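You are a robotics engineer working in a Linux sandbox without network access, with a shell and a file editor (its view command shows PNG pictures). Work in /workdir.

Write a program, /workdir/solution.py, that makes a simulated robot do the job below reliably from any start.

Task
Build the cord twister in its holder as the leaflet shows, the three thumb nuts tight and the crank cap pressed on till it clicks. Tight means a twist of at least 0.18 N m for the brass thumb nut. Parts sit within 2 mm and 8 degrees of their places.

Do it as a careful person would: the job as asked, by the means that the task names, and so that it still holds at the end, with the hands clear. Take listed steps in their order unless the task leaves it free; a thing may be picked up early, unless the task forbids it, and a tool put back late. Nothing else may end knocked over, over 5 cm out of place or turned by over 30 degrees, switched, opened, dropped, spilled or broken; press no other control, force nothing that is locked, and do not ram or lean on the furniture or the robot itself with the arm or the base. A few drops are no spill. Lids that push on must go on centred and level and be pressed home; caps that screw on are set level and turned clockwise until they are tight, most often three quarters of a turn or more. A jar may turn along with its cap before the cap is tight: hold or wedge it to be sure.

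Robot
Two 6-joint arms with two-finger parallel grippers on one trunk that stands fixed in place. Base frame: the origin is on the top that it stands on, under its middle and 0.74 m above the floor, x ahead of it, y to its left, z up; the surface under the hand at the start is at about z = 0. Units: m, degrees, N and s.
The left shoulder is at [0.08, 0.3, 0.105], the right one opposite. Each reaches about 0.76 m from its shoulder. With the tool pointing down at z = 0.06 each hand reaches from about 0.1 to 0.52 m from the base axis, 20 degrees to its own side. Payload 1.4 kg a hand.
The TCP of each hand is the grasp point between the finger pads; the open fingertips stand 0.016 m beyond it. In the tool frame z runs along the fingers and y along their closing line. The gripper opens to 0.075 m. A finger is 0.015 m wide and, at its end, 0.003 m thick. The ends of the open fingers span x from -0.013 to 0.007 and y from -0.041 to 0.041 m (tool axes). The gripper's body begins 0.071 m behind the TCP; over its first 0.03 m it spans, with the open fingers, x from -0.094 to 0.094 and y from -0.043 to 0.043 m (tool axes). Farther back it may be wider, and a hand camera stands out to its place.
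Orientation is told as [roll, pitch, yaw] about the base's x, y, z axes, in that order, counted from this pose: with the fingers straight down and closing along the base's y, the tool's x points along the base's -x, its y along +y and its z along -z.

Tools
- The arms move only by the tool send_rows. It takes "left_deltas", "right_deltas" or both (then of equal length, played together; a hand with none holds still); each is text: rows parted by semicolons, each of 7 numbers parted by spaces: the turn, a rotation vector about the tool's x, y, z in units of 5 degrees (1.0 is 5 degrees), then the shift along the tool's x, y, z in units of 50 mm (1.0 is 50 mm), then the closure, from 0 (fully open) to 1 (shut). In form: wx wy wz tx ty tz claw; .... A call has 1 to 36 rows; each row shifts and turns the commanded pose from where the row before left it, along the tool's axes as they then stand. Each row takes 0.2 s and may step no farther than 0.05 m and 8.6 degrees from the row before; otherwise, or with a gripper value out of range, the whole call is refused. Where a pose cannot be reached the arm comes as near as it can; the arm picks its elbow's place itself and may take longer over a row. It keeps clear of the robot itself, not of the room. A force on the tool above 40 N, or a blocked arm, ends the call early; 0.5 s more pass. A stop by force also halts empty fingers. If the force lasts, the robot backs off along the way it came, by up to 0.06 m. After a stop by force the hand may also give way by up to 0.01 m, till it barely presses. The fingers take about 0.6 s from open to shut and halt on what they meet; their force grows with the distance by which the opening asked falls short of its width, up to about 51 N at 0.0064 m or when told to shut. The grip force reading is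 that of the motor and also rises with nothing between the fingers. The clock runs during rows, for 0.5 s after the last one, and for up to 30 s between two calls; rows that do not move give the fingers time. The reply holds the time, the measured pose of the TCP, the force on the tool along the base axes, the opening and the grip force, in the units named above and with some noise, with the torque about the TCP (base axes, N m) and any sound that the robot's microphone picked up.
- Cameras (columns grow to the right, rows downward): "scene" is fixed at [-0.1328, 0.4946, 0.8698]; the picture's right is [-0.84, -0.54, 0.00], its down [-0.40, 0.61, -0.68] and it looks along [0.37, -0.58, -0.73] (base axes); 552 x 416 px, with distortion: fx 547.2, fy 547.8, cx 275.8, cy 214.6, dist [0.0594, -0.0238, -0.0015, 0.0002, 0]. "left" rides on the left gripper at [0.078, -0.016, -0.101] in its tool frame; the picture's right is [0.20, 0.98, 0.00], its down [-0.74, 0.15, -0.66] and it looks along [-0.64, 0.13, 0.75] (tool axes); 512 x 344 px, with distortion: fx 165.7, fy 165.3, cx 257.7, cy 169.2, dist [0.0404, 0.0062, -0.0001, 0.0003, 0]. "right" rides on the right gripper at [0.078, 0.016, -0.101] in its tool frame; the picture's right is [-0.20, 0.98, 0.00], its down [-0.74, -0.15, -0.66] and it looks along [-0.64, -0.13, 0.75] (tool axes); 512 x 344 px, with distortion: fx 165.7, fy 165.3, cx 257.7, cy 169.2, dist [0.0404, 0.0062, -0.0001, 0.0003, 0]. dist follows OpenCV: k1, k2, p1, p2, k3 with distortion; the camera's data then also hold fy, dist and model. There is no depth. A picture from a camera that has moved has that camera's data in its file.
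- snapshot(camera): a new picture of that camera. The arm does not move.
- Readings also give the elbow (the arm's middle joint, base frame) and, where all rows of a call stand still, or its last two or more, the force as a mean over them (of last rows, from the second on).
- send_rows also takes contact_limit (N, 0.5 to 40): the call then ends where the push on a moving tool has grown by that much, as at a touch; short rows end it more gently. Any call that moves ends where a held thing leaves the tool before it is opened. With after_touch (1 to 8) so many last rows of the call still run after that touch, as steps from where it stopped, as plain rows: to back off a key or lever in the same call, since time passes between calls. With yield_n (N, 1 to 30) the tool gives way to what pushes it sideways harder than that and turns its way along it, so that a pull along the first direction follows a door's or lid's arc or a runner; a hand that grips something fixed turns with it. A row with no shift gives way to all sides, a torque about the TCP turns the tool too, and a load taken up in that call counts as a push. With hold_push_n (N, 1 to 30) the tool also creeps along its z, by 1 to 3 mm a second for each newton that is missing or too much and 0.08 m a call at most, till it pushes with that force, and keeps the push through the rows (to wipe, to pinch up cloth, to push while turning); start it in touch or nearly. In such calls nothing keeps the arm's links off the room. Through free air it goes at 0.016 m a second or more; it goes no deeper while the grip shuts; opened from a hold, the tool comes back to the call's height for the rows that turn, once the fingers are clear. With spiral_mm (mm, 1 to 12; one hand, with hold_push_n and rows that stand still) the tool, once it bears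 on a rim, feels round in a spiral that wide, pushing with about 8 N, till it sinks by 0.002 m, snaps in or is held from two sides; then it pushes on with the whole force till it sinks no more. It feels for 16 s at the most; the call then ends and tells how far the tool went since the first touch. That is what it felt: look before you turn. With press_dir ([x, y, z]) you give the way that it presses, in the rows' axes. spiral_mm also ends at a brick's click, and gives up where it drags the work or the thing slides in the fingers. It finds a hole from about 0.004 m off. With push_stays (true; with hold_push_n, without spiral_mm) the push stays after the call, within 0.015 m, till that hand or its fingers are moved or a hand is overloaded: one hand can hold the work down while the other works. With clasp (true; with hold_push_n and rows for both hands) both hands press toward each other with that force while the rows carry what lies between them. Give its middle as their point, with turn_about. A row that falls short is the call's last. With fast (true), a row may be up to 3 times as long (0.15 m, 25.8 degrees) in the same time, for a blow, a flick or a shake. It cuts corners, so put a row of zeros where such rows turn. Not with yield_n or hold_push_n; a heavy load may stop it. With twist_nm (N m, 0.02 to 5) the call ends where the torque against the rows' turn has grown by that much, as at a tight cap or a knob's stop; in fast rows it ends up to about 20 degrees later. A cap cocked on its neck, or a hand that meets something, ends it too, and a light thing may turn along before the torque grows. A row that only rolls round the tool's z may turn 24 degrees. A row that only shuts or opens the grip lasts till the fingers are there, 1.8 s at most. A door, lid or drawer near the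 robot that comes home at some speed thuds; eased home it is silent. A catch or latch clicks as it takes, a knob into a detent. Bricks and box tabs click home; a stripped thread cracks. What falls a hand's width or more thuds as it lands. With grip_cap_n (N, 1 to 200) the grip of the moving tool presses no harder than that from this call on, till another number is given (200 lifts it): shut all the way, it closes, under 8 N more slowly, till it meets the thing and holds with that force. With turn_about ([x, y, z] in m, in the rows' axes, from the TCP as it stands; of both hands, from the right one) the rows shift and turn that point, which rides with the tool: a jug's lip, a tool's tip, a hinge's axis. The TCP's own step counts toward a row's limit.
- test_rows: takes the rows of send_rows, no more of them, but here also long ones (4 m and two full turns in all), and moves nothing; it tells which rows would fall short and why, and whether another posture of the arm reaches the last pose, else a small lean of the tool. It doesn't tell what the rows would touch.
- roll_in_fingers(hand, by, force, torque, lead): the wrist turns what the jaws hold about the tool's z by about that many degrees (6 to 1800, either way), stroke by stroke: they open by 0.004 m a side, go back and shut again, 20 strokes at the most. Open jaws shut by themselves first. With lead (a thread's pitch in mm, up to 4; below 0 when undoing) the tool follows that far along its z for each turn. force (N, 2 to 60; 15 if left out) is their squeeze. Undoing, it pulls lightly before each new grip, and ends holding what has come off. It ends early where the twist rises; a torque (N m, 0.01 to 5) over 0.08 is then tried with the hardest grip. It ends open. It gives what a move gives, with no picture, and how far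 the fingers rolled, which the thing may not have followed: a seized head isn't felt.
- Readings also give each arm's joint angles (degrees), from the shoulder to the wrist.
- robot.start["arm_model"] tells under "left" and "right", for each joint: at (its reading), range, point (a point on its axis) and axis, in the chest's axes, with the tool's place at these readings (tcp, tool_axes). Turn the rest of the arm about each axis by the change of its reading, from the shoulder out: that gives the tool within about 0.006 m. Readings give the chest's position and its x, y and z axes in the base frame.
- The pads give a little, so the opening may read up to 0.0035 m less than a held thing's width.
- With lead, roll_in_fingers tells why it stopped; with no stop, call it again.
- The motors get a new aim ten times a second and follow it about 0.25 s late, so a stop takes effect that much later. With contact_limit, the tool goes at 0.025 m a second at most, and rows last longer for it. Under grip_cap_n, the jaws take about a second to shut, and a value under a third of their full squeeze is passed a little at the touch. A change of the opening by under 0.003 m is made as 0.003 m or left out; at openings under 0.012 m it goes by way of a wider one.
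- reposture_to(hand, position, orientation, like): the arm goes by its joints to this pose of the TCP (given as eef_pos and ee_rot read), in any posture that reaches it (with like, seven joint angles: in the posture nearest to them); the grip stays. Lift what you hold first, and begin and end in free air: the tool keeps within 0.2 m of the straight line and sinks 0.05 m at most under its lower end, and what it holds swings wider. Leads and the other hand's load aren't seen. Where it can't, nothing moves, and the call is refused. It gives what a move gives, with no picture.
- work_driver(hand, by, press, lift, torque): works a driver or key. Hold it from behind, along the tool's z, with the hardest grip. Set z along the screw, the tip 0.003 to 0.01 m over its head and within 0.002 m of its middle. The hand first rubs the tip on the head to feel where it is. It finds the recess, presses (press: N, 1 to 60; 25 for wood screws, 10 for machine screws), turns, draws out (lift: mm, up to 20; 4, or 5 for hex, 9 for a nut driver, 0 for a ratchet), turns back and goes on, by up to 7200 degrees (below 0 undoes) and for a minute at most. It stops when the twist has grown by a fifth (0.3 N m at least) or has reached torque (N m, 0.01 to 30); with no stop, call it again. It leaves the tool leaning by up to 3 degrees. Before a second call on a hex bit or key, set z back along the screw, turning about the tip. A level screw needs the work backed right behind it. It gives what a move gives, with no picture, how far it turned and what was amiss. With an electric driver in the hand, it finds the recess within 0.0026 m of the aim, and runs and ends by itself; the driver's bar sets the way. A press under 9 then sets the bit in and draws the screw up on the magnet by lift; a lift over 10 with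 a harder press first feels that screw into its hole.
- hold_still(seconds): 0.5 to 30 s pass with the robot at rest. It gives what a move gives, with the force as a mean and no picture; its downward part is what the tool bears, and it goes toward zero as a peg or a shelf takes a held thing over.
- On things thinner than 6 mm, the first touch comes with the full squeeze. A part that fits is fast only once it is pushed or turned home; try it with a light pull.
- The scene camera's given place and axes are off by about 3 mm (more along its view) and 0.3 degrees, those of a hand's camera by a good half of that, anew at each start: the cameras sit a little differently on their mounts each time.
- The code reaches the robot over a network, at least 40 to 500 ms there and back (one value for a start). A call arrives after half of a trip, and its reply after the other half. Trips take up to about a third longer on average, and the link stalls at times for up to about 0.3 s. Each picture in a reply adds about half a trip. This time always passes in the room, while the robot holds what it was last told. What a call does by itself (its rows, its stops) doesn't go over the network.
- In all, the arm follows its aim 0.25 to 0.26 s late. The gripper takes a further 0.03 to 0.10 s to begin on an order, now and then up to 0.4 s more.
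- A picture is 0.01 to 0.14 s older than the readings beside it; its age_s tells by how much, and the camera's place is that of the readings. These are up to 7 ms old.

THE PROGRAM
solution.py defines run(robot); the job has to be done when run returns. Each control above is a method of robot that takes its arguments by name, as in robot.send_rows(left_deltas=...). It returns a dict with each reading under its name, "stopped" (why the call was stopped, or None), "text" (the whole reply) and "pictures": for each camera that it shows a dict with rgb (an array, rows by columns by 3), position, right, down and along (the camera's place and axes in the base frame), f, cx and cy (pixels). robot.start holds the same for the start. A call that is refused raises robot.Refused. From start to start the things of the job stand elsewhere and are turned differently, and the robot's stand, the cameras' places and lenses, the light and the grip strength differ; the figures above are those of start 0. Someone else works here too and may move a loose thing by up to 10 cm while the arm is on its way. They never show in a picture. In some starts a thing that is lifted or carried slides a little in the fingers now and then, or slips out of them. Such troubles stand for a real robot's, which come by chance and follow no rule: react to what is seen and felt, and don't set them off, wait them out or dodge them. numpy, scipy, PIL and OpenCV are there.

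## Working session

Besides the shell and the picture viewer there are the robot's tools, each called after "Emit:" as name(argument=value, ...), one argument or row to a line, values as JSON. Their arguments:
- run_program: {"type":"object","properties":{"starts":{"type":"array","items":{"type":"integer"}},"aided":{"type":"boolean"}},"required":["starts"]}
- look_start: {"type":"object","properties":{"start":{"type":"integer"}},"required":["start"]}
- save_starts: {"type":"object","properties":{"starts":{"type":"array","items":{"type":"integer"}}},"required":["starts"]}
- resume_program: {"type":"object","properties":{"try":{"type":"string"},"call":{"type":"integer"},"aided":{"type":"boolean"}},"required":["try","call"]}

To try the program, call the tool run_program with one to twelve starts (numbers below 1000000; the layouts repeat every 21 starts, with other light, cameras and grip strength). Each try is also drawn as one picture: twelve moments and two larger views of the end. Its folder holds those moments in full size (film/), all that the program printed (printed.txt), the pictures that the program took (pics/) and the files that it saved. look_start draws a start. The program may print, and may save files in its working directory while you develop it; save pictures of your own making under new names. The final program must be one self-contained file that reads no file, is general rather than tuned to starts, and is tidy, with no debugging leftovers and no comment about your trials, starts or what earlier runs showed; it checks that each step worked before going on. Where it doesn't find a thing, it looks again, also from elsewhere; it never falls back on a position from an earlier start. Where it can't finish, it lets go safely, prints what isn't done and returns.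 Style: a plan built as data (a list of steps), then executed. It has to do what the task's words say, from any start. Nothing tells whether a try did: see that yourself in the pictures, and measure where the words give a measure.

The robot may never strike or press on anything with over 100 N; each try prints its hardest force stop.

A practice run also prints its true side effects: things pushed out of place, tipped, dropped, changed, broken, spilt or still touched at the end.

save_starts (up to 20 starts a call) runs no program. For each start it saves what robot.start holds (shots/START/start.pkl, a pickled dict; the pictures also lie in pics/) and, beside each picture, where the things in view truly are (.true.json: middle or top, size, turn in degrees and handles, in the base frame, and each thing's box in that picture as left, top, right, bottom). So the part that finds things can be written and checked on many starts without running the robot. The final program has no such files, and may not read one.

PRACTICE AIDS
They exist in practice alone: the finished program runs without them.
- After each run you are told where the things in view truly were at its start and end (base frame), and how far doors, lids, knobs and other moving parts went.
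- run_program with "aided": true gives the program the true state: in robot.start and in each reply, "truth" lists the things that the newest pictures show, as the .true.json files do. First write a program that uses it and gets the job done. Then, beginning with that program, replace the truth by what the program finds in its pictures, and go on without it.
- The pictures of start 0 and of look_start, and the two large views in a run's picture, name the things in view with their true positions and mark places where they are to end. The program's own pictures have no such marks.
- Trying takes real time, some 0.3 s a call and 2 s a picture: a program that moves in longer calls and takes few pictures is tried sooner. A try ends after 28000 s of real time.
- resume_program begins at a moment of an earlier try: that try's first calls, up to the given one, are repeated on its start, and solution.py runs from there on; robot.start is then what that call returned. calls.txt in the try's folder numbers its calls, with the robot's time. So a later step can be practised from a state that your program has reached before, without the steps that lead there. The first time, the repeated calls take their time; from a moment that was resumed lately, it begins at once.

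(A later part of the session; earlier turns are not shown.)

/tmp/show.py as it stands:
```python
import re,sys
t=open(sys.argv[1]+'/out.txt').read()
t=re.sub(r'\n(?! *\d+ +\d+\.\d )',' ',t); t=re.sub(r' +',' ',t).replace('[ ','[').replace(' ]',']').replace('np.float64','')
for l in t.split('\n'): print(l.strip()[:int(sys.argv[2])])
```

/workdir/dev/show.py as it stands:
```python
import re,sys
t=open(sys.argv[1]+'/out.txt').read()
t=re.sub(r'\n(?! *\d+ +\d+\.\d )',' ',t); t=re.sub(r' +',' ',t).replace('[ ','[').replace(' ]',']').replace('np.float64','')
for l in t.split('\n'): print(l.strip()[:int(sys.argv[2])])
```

```bash
cd /workdir; tail -n 12 runs/042_start42/out.txt | cut -c1-200; for s in 44 45 51; do python dev/show.py runs/042_start$s 130 | grep ' P ' | cut -d' ' -f4-; done
```

```text
    ~~~~~~~~~~~~~~~~~~~~~~~~~~~~~~~~~~~~~~~~~~~~~~~~~~~~~~~~~~~~~~~~~^^
  File "/workdir/src/n_work.py", line 85, in take
    self.grasp()
    ~~~~~~~~~~^^
  File "/workdir/dev/full.py", line 33, in g
    if after: after(s,o,x,time.process_time()-t,*a,**k)
              ~~~~~^^^^^^^^^^^^^^^^^^^^^^^^^^^^^^^^^^^^
  File "/workdir/dev/full.py", line 50, in <lambda>
    hook(Handling,'grasp',lambda s,o,x,t:log('grasp ov%.2f open%.1f f%.0f'%(G['overlap'][0],s.arm.opening/MM,s.arm.reply[s.arm.side+'_finger_force']),difference(s.frame,s.move.start)[:3]/MM))
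                                                                            ~^^^^^^^^^^^
KeyError: 'overlap'

-14 11 HIT z0 [-15.7 10. 6.6] [-15.3 10.2 6.9] op15.4 [-0.6 2.8 -5.]
-19 11 HIT z-4 [-19.8 10.7 1.9] [-19.8 10.7 1.9] op15.4 [-0.8 2.6 -4.3]
-24 11 HIT z-11 [-26.1 9. -5.5] [-25.8 8.9 -5.] op15.4 [-1.2 2.3 -4.9]
-29 11 HIT z-18 [-30.1 10. -10.] [-30.1 10. -9.4] op15.4 [-1.1 2.9 -5.2]
-34 11 HIT z-26 [-37.6 10.7 -19.2] [-38.5 11.3 -18.9] op15.4 [-1.2 -1.9 -5.]
-39 11 HIT z-29 [-41.8 9.3 -22.9] [-42.2 9.4 -22.7] op15.4 [-1.6 -1.9 -3.7]
-44 11 HIT z-33 [-45.2 11. -26.5] [-45.7 11.3 -26.5] op15.4 [-2.9 -5.6 -5.]
-49 11 HIT z-37 [-49. 11.4 -30.6] [-49.1 10.9 -30.5] op15.4 [-0.9 -1.3 -5.]
-54 11 HIT z-40 [-53.9 11.6 -34.3] [-54.1 11.7 -34.2] op15.4 [-1.9 -2.3 -5.2]
-59 11 HIT z-44 [-57.8 11.8 -37.4] [-58. 11.9 -37.3] op15.4 [-0.3 -1.2 -4.1]
-64 11 HIT z-48 [-63.7 12.1 -41.2] [-63.3 11.6 -40.8] op15.4 [-1.1 -2. -7.5]
-70 11 HIT z-52 [-69.8 12.5 -43.8] [-69.3 11.9 -43.4] op15.4 [-1.4 -1.1 -6.1]
-78 11 HIT z-55 [-77.9 11.4 -47.8] [-77.9 11.2 -47.5] op15.6 [-0.5 -1.1 -5.8]
-88 11 HIT z-59 [-87.7 12. -51.1] [-87.5 11.7 -50.8] op15.4 [-1.1 -1.8 -7.1]
-14 -19 end z-23 [-14.7 -20.9 -20.8] [-14.8 -21.7 -20.8] op15.6 [-0.2 -1.1 -0.5]
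-22 -19 end z-24 [-24.1 -19.6 -19.9] [-23.5 -21.1 -19.8] op15.6 [-0. 0.5 -2.4]
-30 -19 end z-26 [-28.9 -20.8 -23.6] [-28. -22.3 -23.5] op15.6 [-1.3 1.7 -0.5]
-38 -19 HIT z-28 [-38.7 -19.4 -21.8] [-38.8 -20.8 -21.5] op15.4 [0.5 -0.6 -5.8]
-44 -19 HIT z-33 [-45.6 -16.3 -27.3] [-46.1 -17.6 -27.1] op15.6 [1.3 -1.2 -2.6]
-50 -19 HIT z-41 [-51.1 -17.9 -32.6] [-51.3 -19.1 -32.4] op15.4 [1.7 -1.7 -7.7]
-56 -19 HIT z-46 [-57.6 -17. -37.6] [-58.1 -18.3 -37.4] op15.4 [-0.2 -0.7 -4.8]
-64 -19 HIT z-52 [-65.3 -17.7 -42.6] [-65.4 -18.1 -42.5] op15.4 [0. -2.3 -7.7]
-76 -19 HIT z-54 [-77.2 -17.5 -47.4] [-77.2 -17.5 -47.4] op15.4 [1.2 -1. -6.3]
-44 0 end z-40 [-43.4 0.2 -37.1] [-44.4 -1.2 -36.7] op15.6 [0.3 -0.5 -1.]
-60 0 end z-59 [-61.4 1.3 -56.5] [-62.2 0.5 -56.2] op15.6 [0.7 -0.5 0.1]
-80 0 end z-64 [-81.2 0.5 -62.] [-80.5 0.5 -61.4] op15.6 [-0.4 -1. -1.2]
-8 26 end z-23 [-8.2 26.4 -21.2] [-7.5 26.3 -21.3] op16.2 [-0.1 0. -0.4]
-20 26 end z-23 [-20.8 25.2 -20.] [-19.4 25.4 -20.1] op16.2 [-1.8 2.7 -1.9]
-32 26 end z-34 [-31.9 26.2 -32.8] [-32.3 26.9 -32.7] op16.2 [-1.8 -1.6 -1.8]
-44 26 end z-47 [-43.2 26.9 -42.1] [-42.5 27. -42.] op16.2 [-0.6 -0.6 -3.4]
-56 26 HIT z-42 [-57. 26.6 -35.8] [-56.3 26.7 -35.7] op16.2 [-1.8 -0.6 -4.3]
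-70 26 HIT z-49 [-69.8 26.8 -43.4] [-69.3 26.7 -43.1] op16.2 [-1.5 -0.5 -3.4]
-44 33 end z-51 [-43.3 32.7 -50.4] [-43.3 33.6 -50.5] op16.2 [0.9 -0.4 -0.]
-20 33 end z-30 [-20.6 32.9 -29.6] [-20.2 32.8 -29.5] op16.2 [0.1 -0.4 -0.4]
0 17 end z-24 [-2.1 20.2 -20.2] [-1. 22.4 -20.4] op16.2 [2.2 -0.9 -1.2]
0 22 end z-24 [-0.8 21.3 -21.] [0.2 22.7 -21.2] op16.2 [-1.1 -0.1 -3.]
0 28 end z-22 [0.9 28. -21.6] [1.9 27.5 -22.1] op16.2 [0.3 -0.1 -0.8]
12 11 end z-18 [11.2 10.1 -18.5] [11.9 10.8 -19.2] op16.2 [-4.2 6.6 -1.6]
15 11 end z-18 [14.8 9.8 -19.2] [15.4 10.3 -19.4] op16.2 [-1.6 1.7 -0.]
```

```bash
cd /workdir; wc -l src/*.py
```

```text
   192 src/a_geom.py
   134 src/b_camera.py
   200 src/c_calib.py
   151 src/d_shapes.py
   192 src/e_arm.py
    78 src/g_paddle.py
   156 src/h_parts.py
   297 src/i_see.py
   263 src/k_plan.py
   223 src/m_bench.py
   375 src/n_work.py
   336 src/p_job.py
  2597 total
```

```bash
cd /workdir; cat src/d_shapes.py; cat dev/full.py
```

```text
# ---------------------------------------------------------------- keeping clear of things

WORLD = np.eye(4)


def block(frame, x, y, z, radius=0):
    """A solid given by its ranges (mm) in a frame, grown sideways by a radius."""
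    ranges = np.array([x, y, z], float) * MM
    back = inverse(frame @ pose(position=ranges.mean(1)))
    return np.concatenate([back[:3].ravel(), np.ptp(ranges, axis=1) / 2, [radius * MM]])


def post(frame, radius, z, at=(0, 0)):
    return block(frame, [at[0]] * 2, [at[1]] * 2, z, radius)


def rod(a, b, radius):
    return post(pose(shortest_turn(UP, b - a), a), radius, (-radius / 2, norm(b - a) / MM + radius / 2))


def solid_depth(solids, local):
    x, y, z = (np.abs(local[k]) - solids[..., 12 + k] for k in range(3))
    side = np.sqrt(np.maximum(x, 0) ** 2 + np.maximum(y, 0) ** 2) + np.minimum(np.maximum(x, y), 0) - solids[..., 15]
    return np.sqrt(np.maximum(side, 0) ** 2 + np.maximum(z, 0) ** 2) + np.minimum(np.maximum(side, z), 0)


def signed_distance(solids, points):
    """Distances of points (..., 3) from each of the solids; negative inside."""
    solids, points = np.reshape(solids, (-1, 16)).astype(np.float32), np.asarray(points, np.float32)
    flat = points.reshape(-1, 3)
    local = [flat @ solids[:, 4 * k:4 * k + 3].T + solids[:, 4 * k + 3] for k in range(3)]
    return solid_depth(solids, local).reshape(points.shape[:-1] + (len(solids),))


class Cloud:
    """Points on a moving body, each with the room that it wants around it."""

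    FAR = 0.03

    def __init__(self, points, pads=0.0):
        rows = np.c_[points, np.broadcast_to(pads, len(points))]
        rows = np.resize(rows, (32 * -(-len(rows) // 32), 4))
        rows = rows[spatial.cKDTree(rows[:, :3], leafsize=4).indices].reshape(32, -1, 4).astype(np.float32)
        self.points, self.pads = rows[..., :3], rows[..., 3]
        nearest = norm(self.points - self.points.mean(1, keepdims=True)).argmin(1)
        self.middles = self.points[np.arange(32), nearest]
        self.radii = (norm(self.points - self.middles[:, None]) + self.pads).max(1)

    def clearance(self, poses, solids):
        """The least distance to the solids at each pose, up to FAR."""
        poses, solids = np.reshape(poses, (-1, 4, 4)).astype(np.float32), np.reshape(solids, (-1, 16)).astype(np.float32)
        least = np.full(len(poses), self.FAR)
        for first in range(0, len(poses), 64):
            some = poses[first:first + 64]
            rough = signed_distance(solids, place(some, self.middles))
            bound = rough.min((1, 2), initial=self.FAR)
            which, group, solid = np.nonzero(rough - self.radii[:, None] < bound[:, None, None])
            frames = solids[solid, :12].reshape(-1, 3, 4) @ some[which]
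            local = frames[..., :3] @ self.points[group].transpose(0, 2, 1) + frames[..., 3:]
            fine = solid_depth(solids[solid, None], local.transpose(1, 0, 2)) - self.pads[group]
            np.minimum.at(least, first + which, fine.min(1, initial=self.FAR))
        return least


def frustum(first, second):
    """Corners (2, 2, 2, 3) between two level rectangles, each given as z, x range and y range in mm."""
    return np.array([[[(x, y, z) for y in ys] for x in xs] for z, xs, ys in (first, second)], float) * MM


def skin(corners, spacing):
    """Points on the faces of a frustum."""
    counts = [2 + int(norm(np.diff(corners, axis=k)).max() / (spacing * MM)) for k in range(3)]
    blends = [np.linspace((1, 0), (0, 1), count) for count in counts]
    points = np.einsum("ia,jb,kc,abcx->ijkx", *blends, corners)
    outer = np.ones(counts, bool)
    outer[1:-1, 1:-1, 1:-1] = False
    return points[outer]


FINGER = ((16, -6.5, 7.5, 2.5), (-1, -17.5, 8, 4.5), (-12, -27, 8, 6.5), (-29, -37, 8, 13),
          (-41, -52, 8.5, 18), (-53, -96, 9, 24), (-70, -96, 9, 26))
OPEN = 0.075


def hand_pieces(opening, sign):
    """The hand as frustums in the tool frame, each with its sampling step (mm)."""
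    half, pieces = opening / 2 / MM, []
    for side in (1, -1):
        levels = [(z, (back, front), (side * half, side * (half + thick))) for z, back, front, thick in FINGER]
        pieces += [(frustum(a, b), step) for a, b, step in zip(levels, levels[1:], (4, 4, 6, 8, 12, 14))]
    for x, y, z in (((-98, 12), (-46, 46), (-92, -60)), ((-76, -12), (-32, 32), (-205, -92)),
                    ((58, 96), (16 * sign - 20, 16 * sign + 20), (-124, -84)), ((-12, 70), (-12, 20), (-135, -100))):
        pieces.append((frustum((z[0], x, y), (z[1], x, y)), 16))
    return pieces


@functools.lru_cache(maxsize=None)
def hand_cloud(opening_mm, sign):
    skins = [(skin(corners, step), (step - 4) * 0.4 * MM) for corners, step in hand_pieces(opening_mm * MM, sign)]
    return Cloud(*joined([(points, np.full(len(points), pad)) for points, pad in skins]))


def cover_up(view, outlines, margin):
    """Marks the pixels behind convex point sets as showing nothing of the table."""
    mask = np.zeros(view.open.shape, np.uint8)
    for points in outlines:
        ahead = points[view.local(points)[:, 2] > 0.012]
        if len(ahead) > 2:
            cv2.fillConvexPoly(mask, cv2.convexHull(np.rint(view.project(ahead)).astype(np.int32)), 1)
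    view.open &= cv2.dilate(mask, np.ones((2 * margin + 1,) * 2, np.uint8)) == 0


def first_hits(solids, eye, points):
    """Where the sight lines to points first enter each solid: 0 at the eye, 1 at the point, else infinite."""
    solids = np.reshape(solids, (-1, 16))
    frames, radius = solids[:, :12].reshape(-1, 3, 4), solids[:, 15]
    start = frames[:, :, :3] @ eye + frames[:, :, 3]
    way = ((points - eye) @ frames[:, :, :3].reshape(-1, 3).T).reshape(len(points), len(solids), 3) + 1e-12
    spread = (solids[:, 12:15] + radius[:, None] * (1, 1, 0)) / np.abs(way)
    enter, leave = (-start / way - spread).max(-1), (-start / way + spread).min(-1)
    square = dot(way[..., :2], way[..., :2])
    middle = -dot(start[:, :2], way[..., :2]) / square
    outer = norm(solids[:, 12:14]) + radius
    half = np.sqrt(np.maximum(middle ** 2 - (dot(start[:, :2], start[:, :2]) - outer ** 2) / square, 0))
    enter, leave = np.maximum(enter, middle - half), np.minimum(leave, middle + half)
    return np.where((enter < leave) & (enter > 0), enter, np.inf)


def in_sight(solids, eye, points, depth=0.3 * MM):
    """Whether no solid lies more than a small depth before the points."""
    return (1 - first_hits(solids, eye, points).min(1, initial=np.inf)) * norm(points - eye) < depth


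def hand_solids(tool, opening, sign):
    ranges = [np.stack([corners.min((0, 1, 2)), corners.max((0, 1, 2))], 1) for corners, _ in hand_pieces(opening, sign)]
    return [block(tool, *(sides / MM)) for sides in ranges]


def segment_gap(points, a, b):
    """Distances of points (n, k, 3) from segments (n, 3)."""
    way, offset = (b - a)[:, None], points - a[:, None]
    return norm(offset - way * np.clip(dot(offset, way) / dot(way, way), 0, 1)[..., None])


def carried(solids, frames):
    """Solids of a body, carried to one or many poses."""
    moved = solids[:, :12].reshape(-1, 3, 4) @ inverse(frames)[..., None, :, :]
    moved = moved.reshape(moved.shape[:-2] + (12,))
    return np.concatenate([moved, np.broadcast_to(solids[:, 12:], moved.shape[:-1] + (4,))], -1)
"dev harness: runs the plan with logs and saved states"
import sys;sys.path.insert(0,'/workdir/dev')
from off2 import *
import io,functools,resource
np.set_printoptions(precision=1,suppress=True,linewidth=250)
KN={k.name:k for k in KINDS+(PADDLE,RACK,TRAY)}
class P(pickle.Pickler):
    def persistent_id(s,o):
        if isinstance(o,Kind): return o.name
        if isinstance(o,Rec): return 'robot'
def save(o,path): P(open(path,'wb')).dump(o)
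def restore(path,r=None):
    class U(pickle.Unpickler):
        def persistent_load(s,n): return r if n=='robot' else KN[n]
    return U(open(path,'rb')).load()
def slim(j,path,**more):
    V=j.views; j.views=[]; save(dict(job=j,**more),path); j.views=V
sn=lambda k:k.name.split()[-1] if k is not PINION and k is not DRIVE else k.name.split()[0]
ln=lambda T:np.degrees(np.arccos(-T[2,2]))
G={}
def loc(p): return np.rint(place(inverse(G['job'].origin),p)/MM).astype(int)
def nearest_truth(kind,F):
    j,r=G['job'],G['r']; M=true_frame(j.origin); c=place(F,(kind.points.min(0)+kind.points.max(0))/2)
    T=[t for t in r.truth or [] if KIND.get(t['name'],PADDLE if 'paddle' in t['name'] and 'holder' not in t['name'] else None) is kind and 'centre' in t]
    if not T: return ''
    t=min(T,key=lambda t:norm(place(M,t['centre'])-c)); return 'T%s t%s'%((c-place(M,t['centre']))/MM,t.get('tilt'))
def desc(p): return '%s%s t%d s%.2f'%(sn(p.kind),loc(p.heart),tilt_of(p.frame)/DEG,p.score)
def hook(cls,name,after=None,before=None):
    f=getattr(cls,name)
    @functools.wraps(f)
    def g(s,*a,**k):
        x=before(s,*a,**k) if before else None; t=time.process_time(); o=f(s,*a,**k)
        if after: after(s,o,x,time.process_time()-t,*a,**k)
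        return o
    setattr(cls,name,g)
def install(r):
    log=r.log; G['r']=r; G['pics']=[]
    hook(Bench,'look',lambda s,v,x,t,a:(setattr(v,'call',r.n),setattr(v,'truth',r.truth),G['pics'].append({k:y for k,y in v.__dict__.items() if k not in('rgb','arm','open')}|dict(side=a.side,opening=a.opening,held=a.held and a.held.kind.name)),G.__setitem__('view',v)))
    hook(Bench,'inspect',lambda s,o,x,t,p,*a,**k:log('inspect',x,'->',o and desc(o),o and nearest_truth(o.kind,o.frame),'%.0fs'%t),lambda s,p,*a:desc(p))
    hook(Bench,'search',lambda s,o,x,t,V:log('search',len(V),'%.0fs'%t,'new',[desc(p) for p in s.loose() if p not in x],'missing',[sn(k) for k in s.missing()]),lambda s,V:list(s.parts))
    def mv(m): return m and '%s %s c%.1f g%s o%d %s leans %d %d to %s t%d'%(desc(m.part),m.arm.side,m.cost,m.grip.width,m.opening/MM,np.rint(inverse(m.hand)[:3,3]/MM),ln(m.start@m.hand),ln(m.goal@m.hand),loc(m.goal[:3,3]),tilt_of(m.goal)/DEG)
    hook(Planner,'towards',lambda s,o,x,t,*a:log('PLAN',mv(o[0]) or 'NONE '+desc(s.part),'direct' if o[1] else 'relay','%.0fs'%t))
    hook(Job,'grasp_cost',lambda s,o,x,t,p,*a,**k:o>4 and log('cost',desc(p),len(a),bool(k),'%.1f'%o))
    hook(Planner,'shove',lambda s,o,x,t:log('SHOVE',desc(s.part),o and (o[0].side,o[2]/MM),'%.0fs'%t))
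    hook(Job,'locate_paddle',lambda s,o,x,t:log('PADDLE',s.paddle.seated,difference(s.paddle.frame,x)/U6,[(t['centre'],t['yaw'],t['tilt']) for t in r.truth or [] if t['name']=='twister paddle'],'%.0fs'%t),lambda s:s.origin)
    hook(Handling,'hold_aside',lambda s,o,x,t:log('aside',s.arm.side,loc(s.part.heart),nearest_truth(s.kind,s.frame)))
    co=sol.colour_overlap
    def co2(*a): G['overlap']=o=co(*a); return o
    sol.colour_overlap=co2
    hook(Handling,'grasp',lambda s,o,x,t:log('grasp ov%.2f open%.1f f%.0f'%(G['overlap'][0],s.arm.opening/MM,s.arm.reply[s.arm.side+'_finger_force']),difference(s.frame,s.move.start)[:3]/MM))
    def meas(s,o,x,t):
        log('measure',rot6(s.arm.tool).T@difference(s.frame,shifted(s.arm.tool,s.offset)@inverse(x))/U6,'sd',np.sqrt(np.diag(s.doubt)),'off',s.offset/MM,nearest_truth(s.kind,s.frame),'%.0fs'%t); G['shots'].append(label(draw(o,s.kind,s.frame,size=max(.05,2.4*s.kind.size),out=200),r.n))
    hook(Handling,'measure',meas,lambda s:s.hand)
    hook(Handling,'miss',lambda s,o,x,t,look=True:look and log('  miss',o,nearest_truth(s.kind,s.frame)))
    hook(Handling,'stir',lambda s,o,x,t,*a:log('  stir',np.array(a),s.miss(False)))
    hook(Handling,'sweep',lambda s,o,x,t,a,b,*c,**k:log('  sweep %d %d'%(a/DEG,b/DEG),'%.1f'%(s.spin/DEG),s.miss(False),'tw',s.arm.twist,'op%.1f'%(s.arm.opening/MM)))
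    hook(Handling,'regrip',lambda s,o,x,t:log('  regrip %.1f'%(s.spin/DEG),s.miss(False),'tw',s.arm.twist,'op%.1f'%(s.arm.opening/MM)))
    hook(Handling,'tighten',lambda s,o,x,t,st,fr:log('  tighten',o,'free%.2f'%fr,'%.0f'%(s.spin/DEG),[c[3].get(s.arm.side+'_ft_torque',[0]*3)[2] for c in r.calls[x:]]),lambda s,*a:len(r.calls))
    def conf(s):
        try: f0(s)
        finally: log('confirm ov%.2f'%G['overlap'][0],nearest_truth(s.kind,s.goal)); G['shots'].append(label(draw(G['view'],s.kind,s.goal,size=max(.05,2.4*s.kind.size),out=200),r.n))
    f0=Handling.confirm; Handling.confirm=conf
    hook(Handling,'lay_down',lambda s,o,x,t:log('laid',desc(s.part),s.part.inspected,nearest_truth(s.kind,s.part.frame)))
    hook(Job,'bring_home',None,lambda s,seat:(slim(s,'h%d.pkl'%r.n,step=G['step'],call=r.n),log('HOME h%d'%r.n)))
    tp=sol.tooth_phase
    def tp2(k,*a): o=tp(k,*a); log('  phase',sn(k),'%.1f %.2f'%(o[0]/DEG,o[1])); return o
    sol.tooth_phase=tp2
    oe=sol.open_end
    def oe2(*a): o=oe(*a); log('  open_end %.2f'%o); return o
    sol.open_end=oe2
    sol.print=lambda *a:(log('TROUBLE',*a))
    G['shots']=[]
def label(im,n): cv2.putText(im,str(n),(2,14),0,.5,(255,0,255),1); return im
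def rot6(T): return np.kron(np.eye(2),T[:3,:3])
def pic(run,call,job=None):
    "a View of a run's picture"
    L=pickle.load(open(run+'/pics.pkl','rb')); k=[d['call'] for d in L].index(call); d=L[k]; v=View.__new__(View); v.__dict__.update(d)
    files=sorted(glob.glob(run+'/pics/*.png'),key=lambda f:int(os.path.basename(f).split('_')[0]))
    v.rgb=np.ascontiguousarray(cv2.imread(files[k-len(L)])[...,::-1]); v.open=np.ones(v.rgb.shape[:2],bool)
    job=job or restore(run+'/last.pkl')['job']; v.arm=[a for a in job.arms if a.side==d['side']][0]; p=v.pose; v.pose=v.arm.mount
    cover_up(v,[skin(c,10) for c,_ in hand_pieces(d['opening'],v.arm.sign)[:-2]],4); v.pose=p; return v
def runner(state=None,upto=99,first=None,extra=None):
    def run(robot):
        r=Rec(robot); install(r); k0=0; home=False
        if state:
            D=restore('/workdir/runs/'+state,r); job=D['job']; job.__dict__.setdefault('last_seen',[]); k0=D['step']; r.n=D['call']; home=os.path.basename(state)[0]=='h'
            if k0==1: job.views=[thaw(d,sol,{a.side:a for a in job.arms}) for d in pickle.load(open('/workdir/runs/'+os.path.dirname(state)+'/views.pkl','rb'))]
        else: job=Job(r)
        G['job']=job; ok=False
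        try:
            if first: first(job,r)
            for k,step in list(enumerate(PLAN))[k0:upto]:
                G['step']=k
                if home:
                    home=False
                    try: job.bring_home(step.seat or PADDLE_SEAT); continue
                    except Trouble as e: r.log('TROUBLE',e)
                r.log('STEP s%d'%k,step.name,'cpu%d'%time.process_time()); slim(job,'s%d.pkl'%k,step=k,call=r.n)
                if k==1: pickle.dump([freeze(v) for v in job.views],open('views.pkl','wb'))
                carry_out(job,step)
            ok=True
            if extra: extra(job,r)
        except Exception as e: r.log('FAILED',traceback.format_exc()[-700:] if not isinstance(e,Unfinished) else e)
        slim(job,'last.pkl',step=G.get('step',0)+ok,call=r.n); pickle.dump(G['pics'],open('pics.pkl','wb')); pickle.dump(r.calls,open('calls.pkl','wb'))
        if G['shots']: sheet(G['shots'],8,'shots.png')
        r.log('END',ok,'cpu%d'%time.process_time(),'rss%d'%(resource.getrusage(0).ru_maxrss/1e3)); print('ok' if ok else 'FAILED at %s'%PLAN[G.get('step',0)].name)
    return run
```

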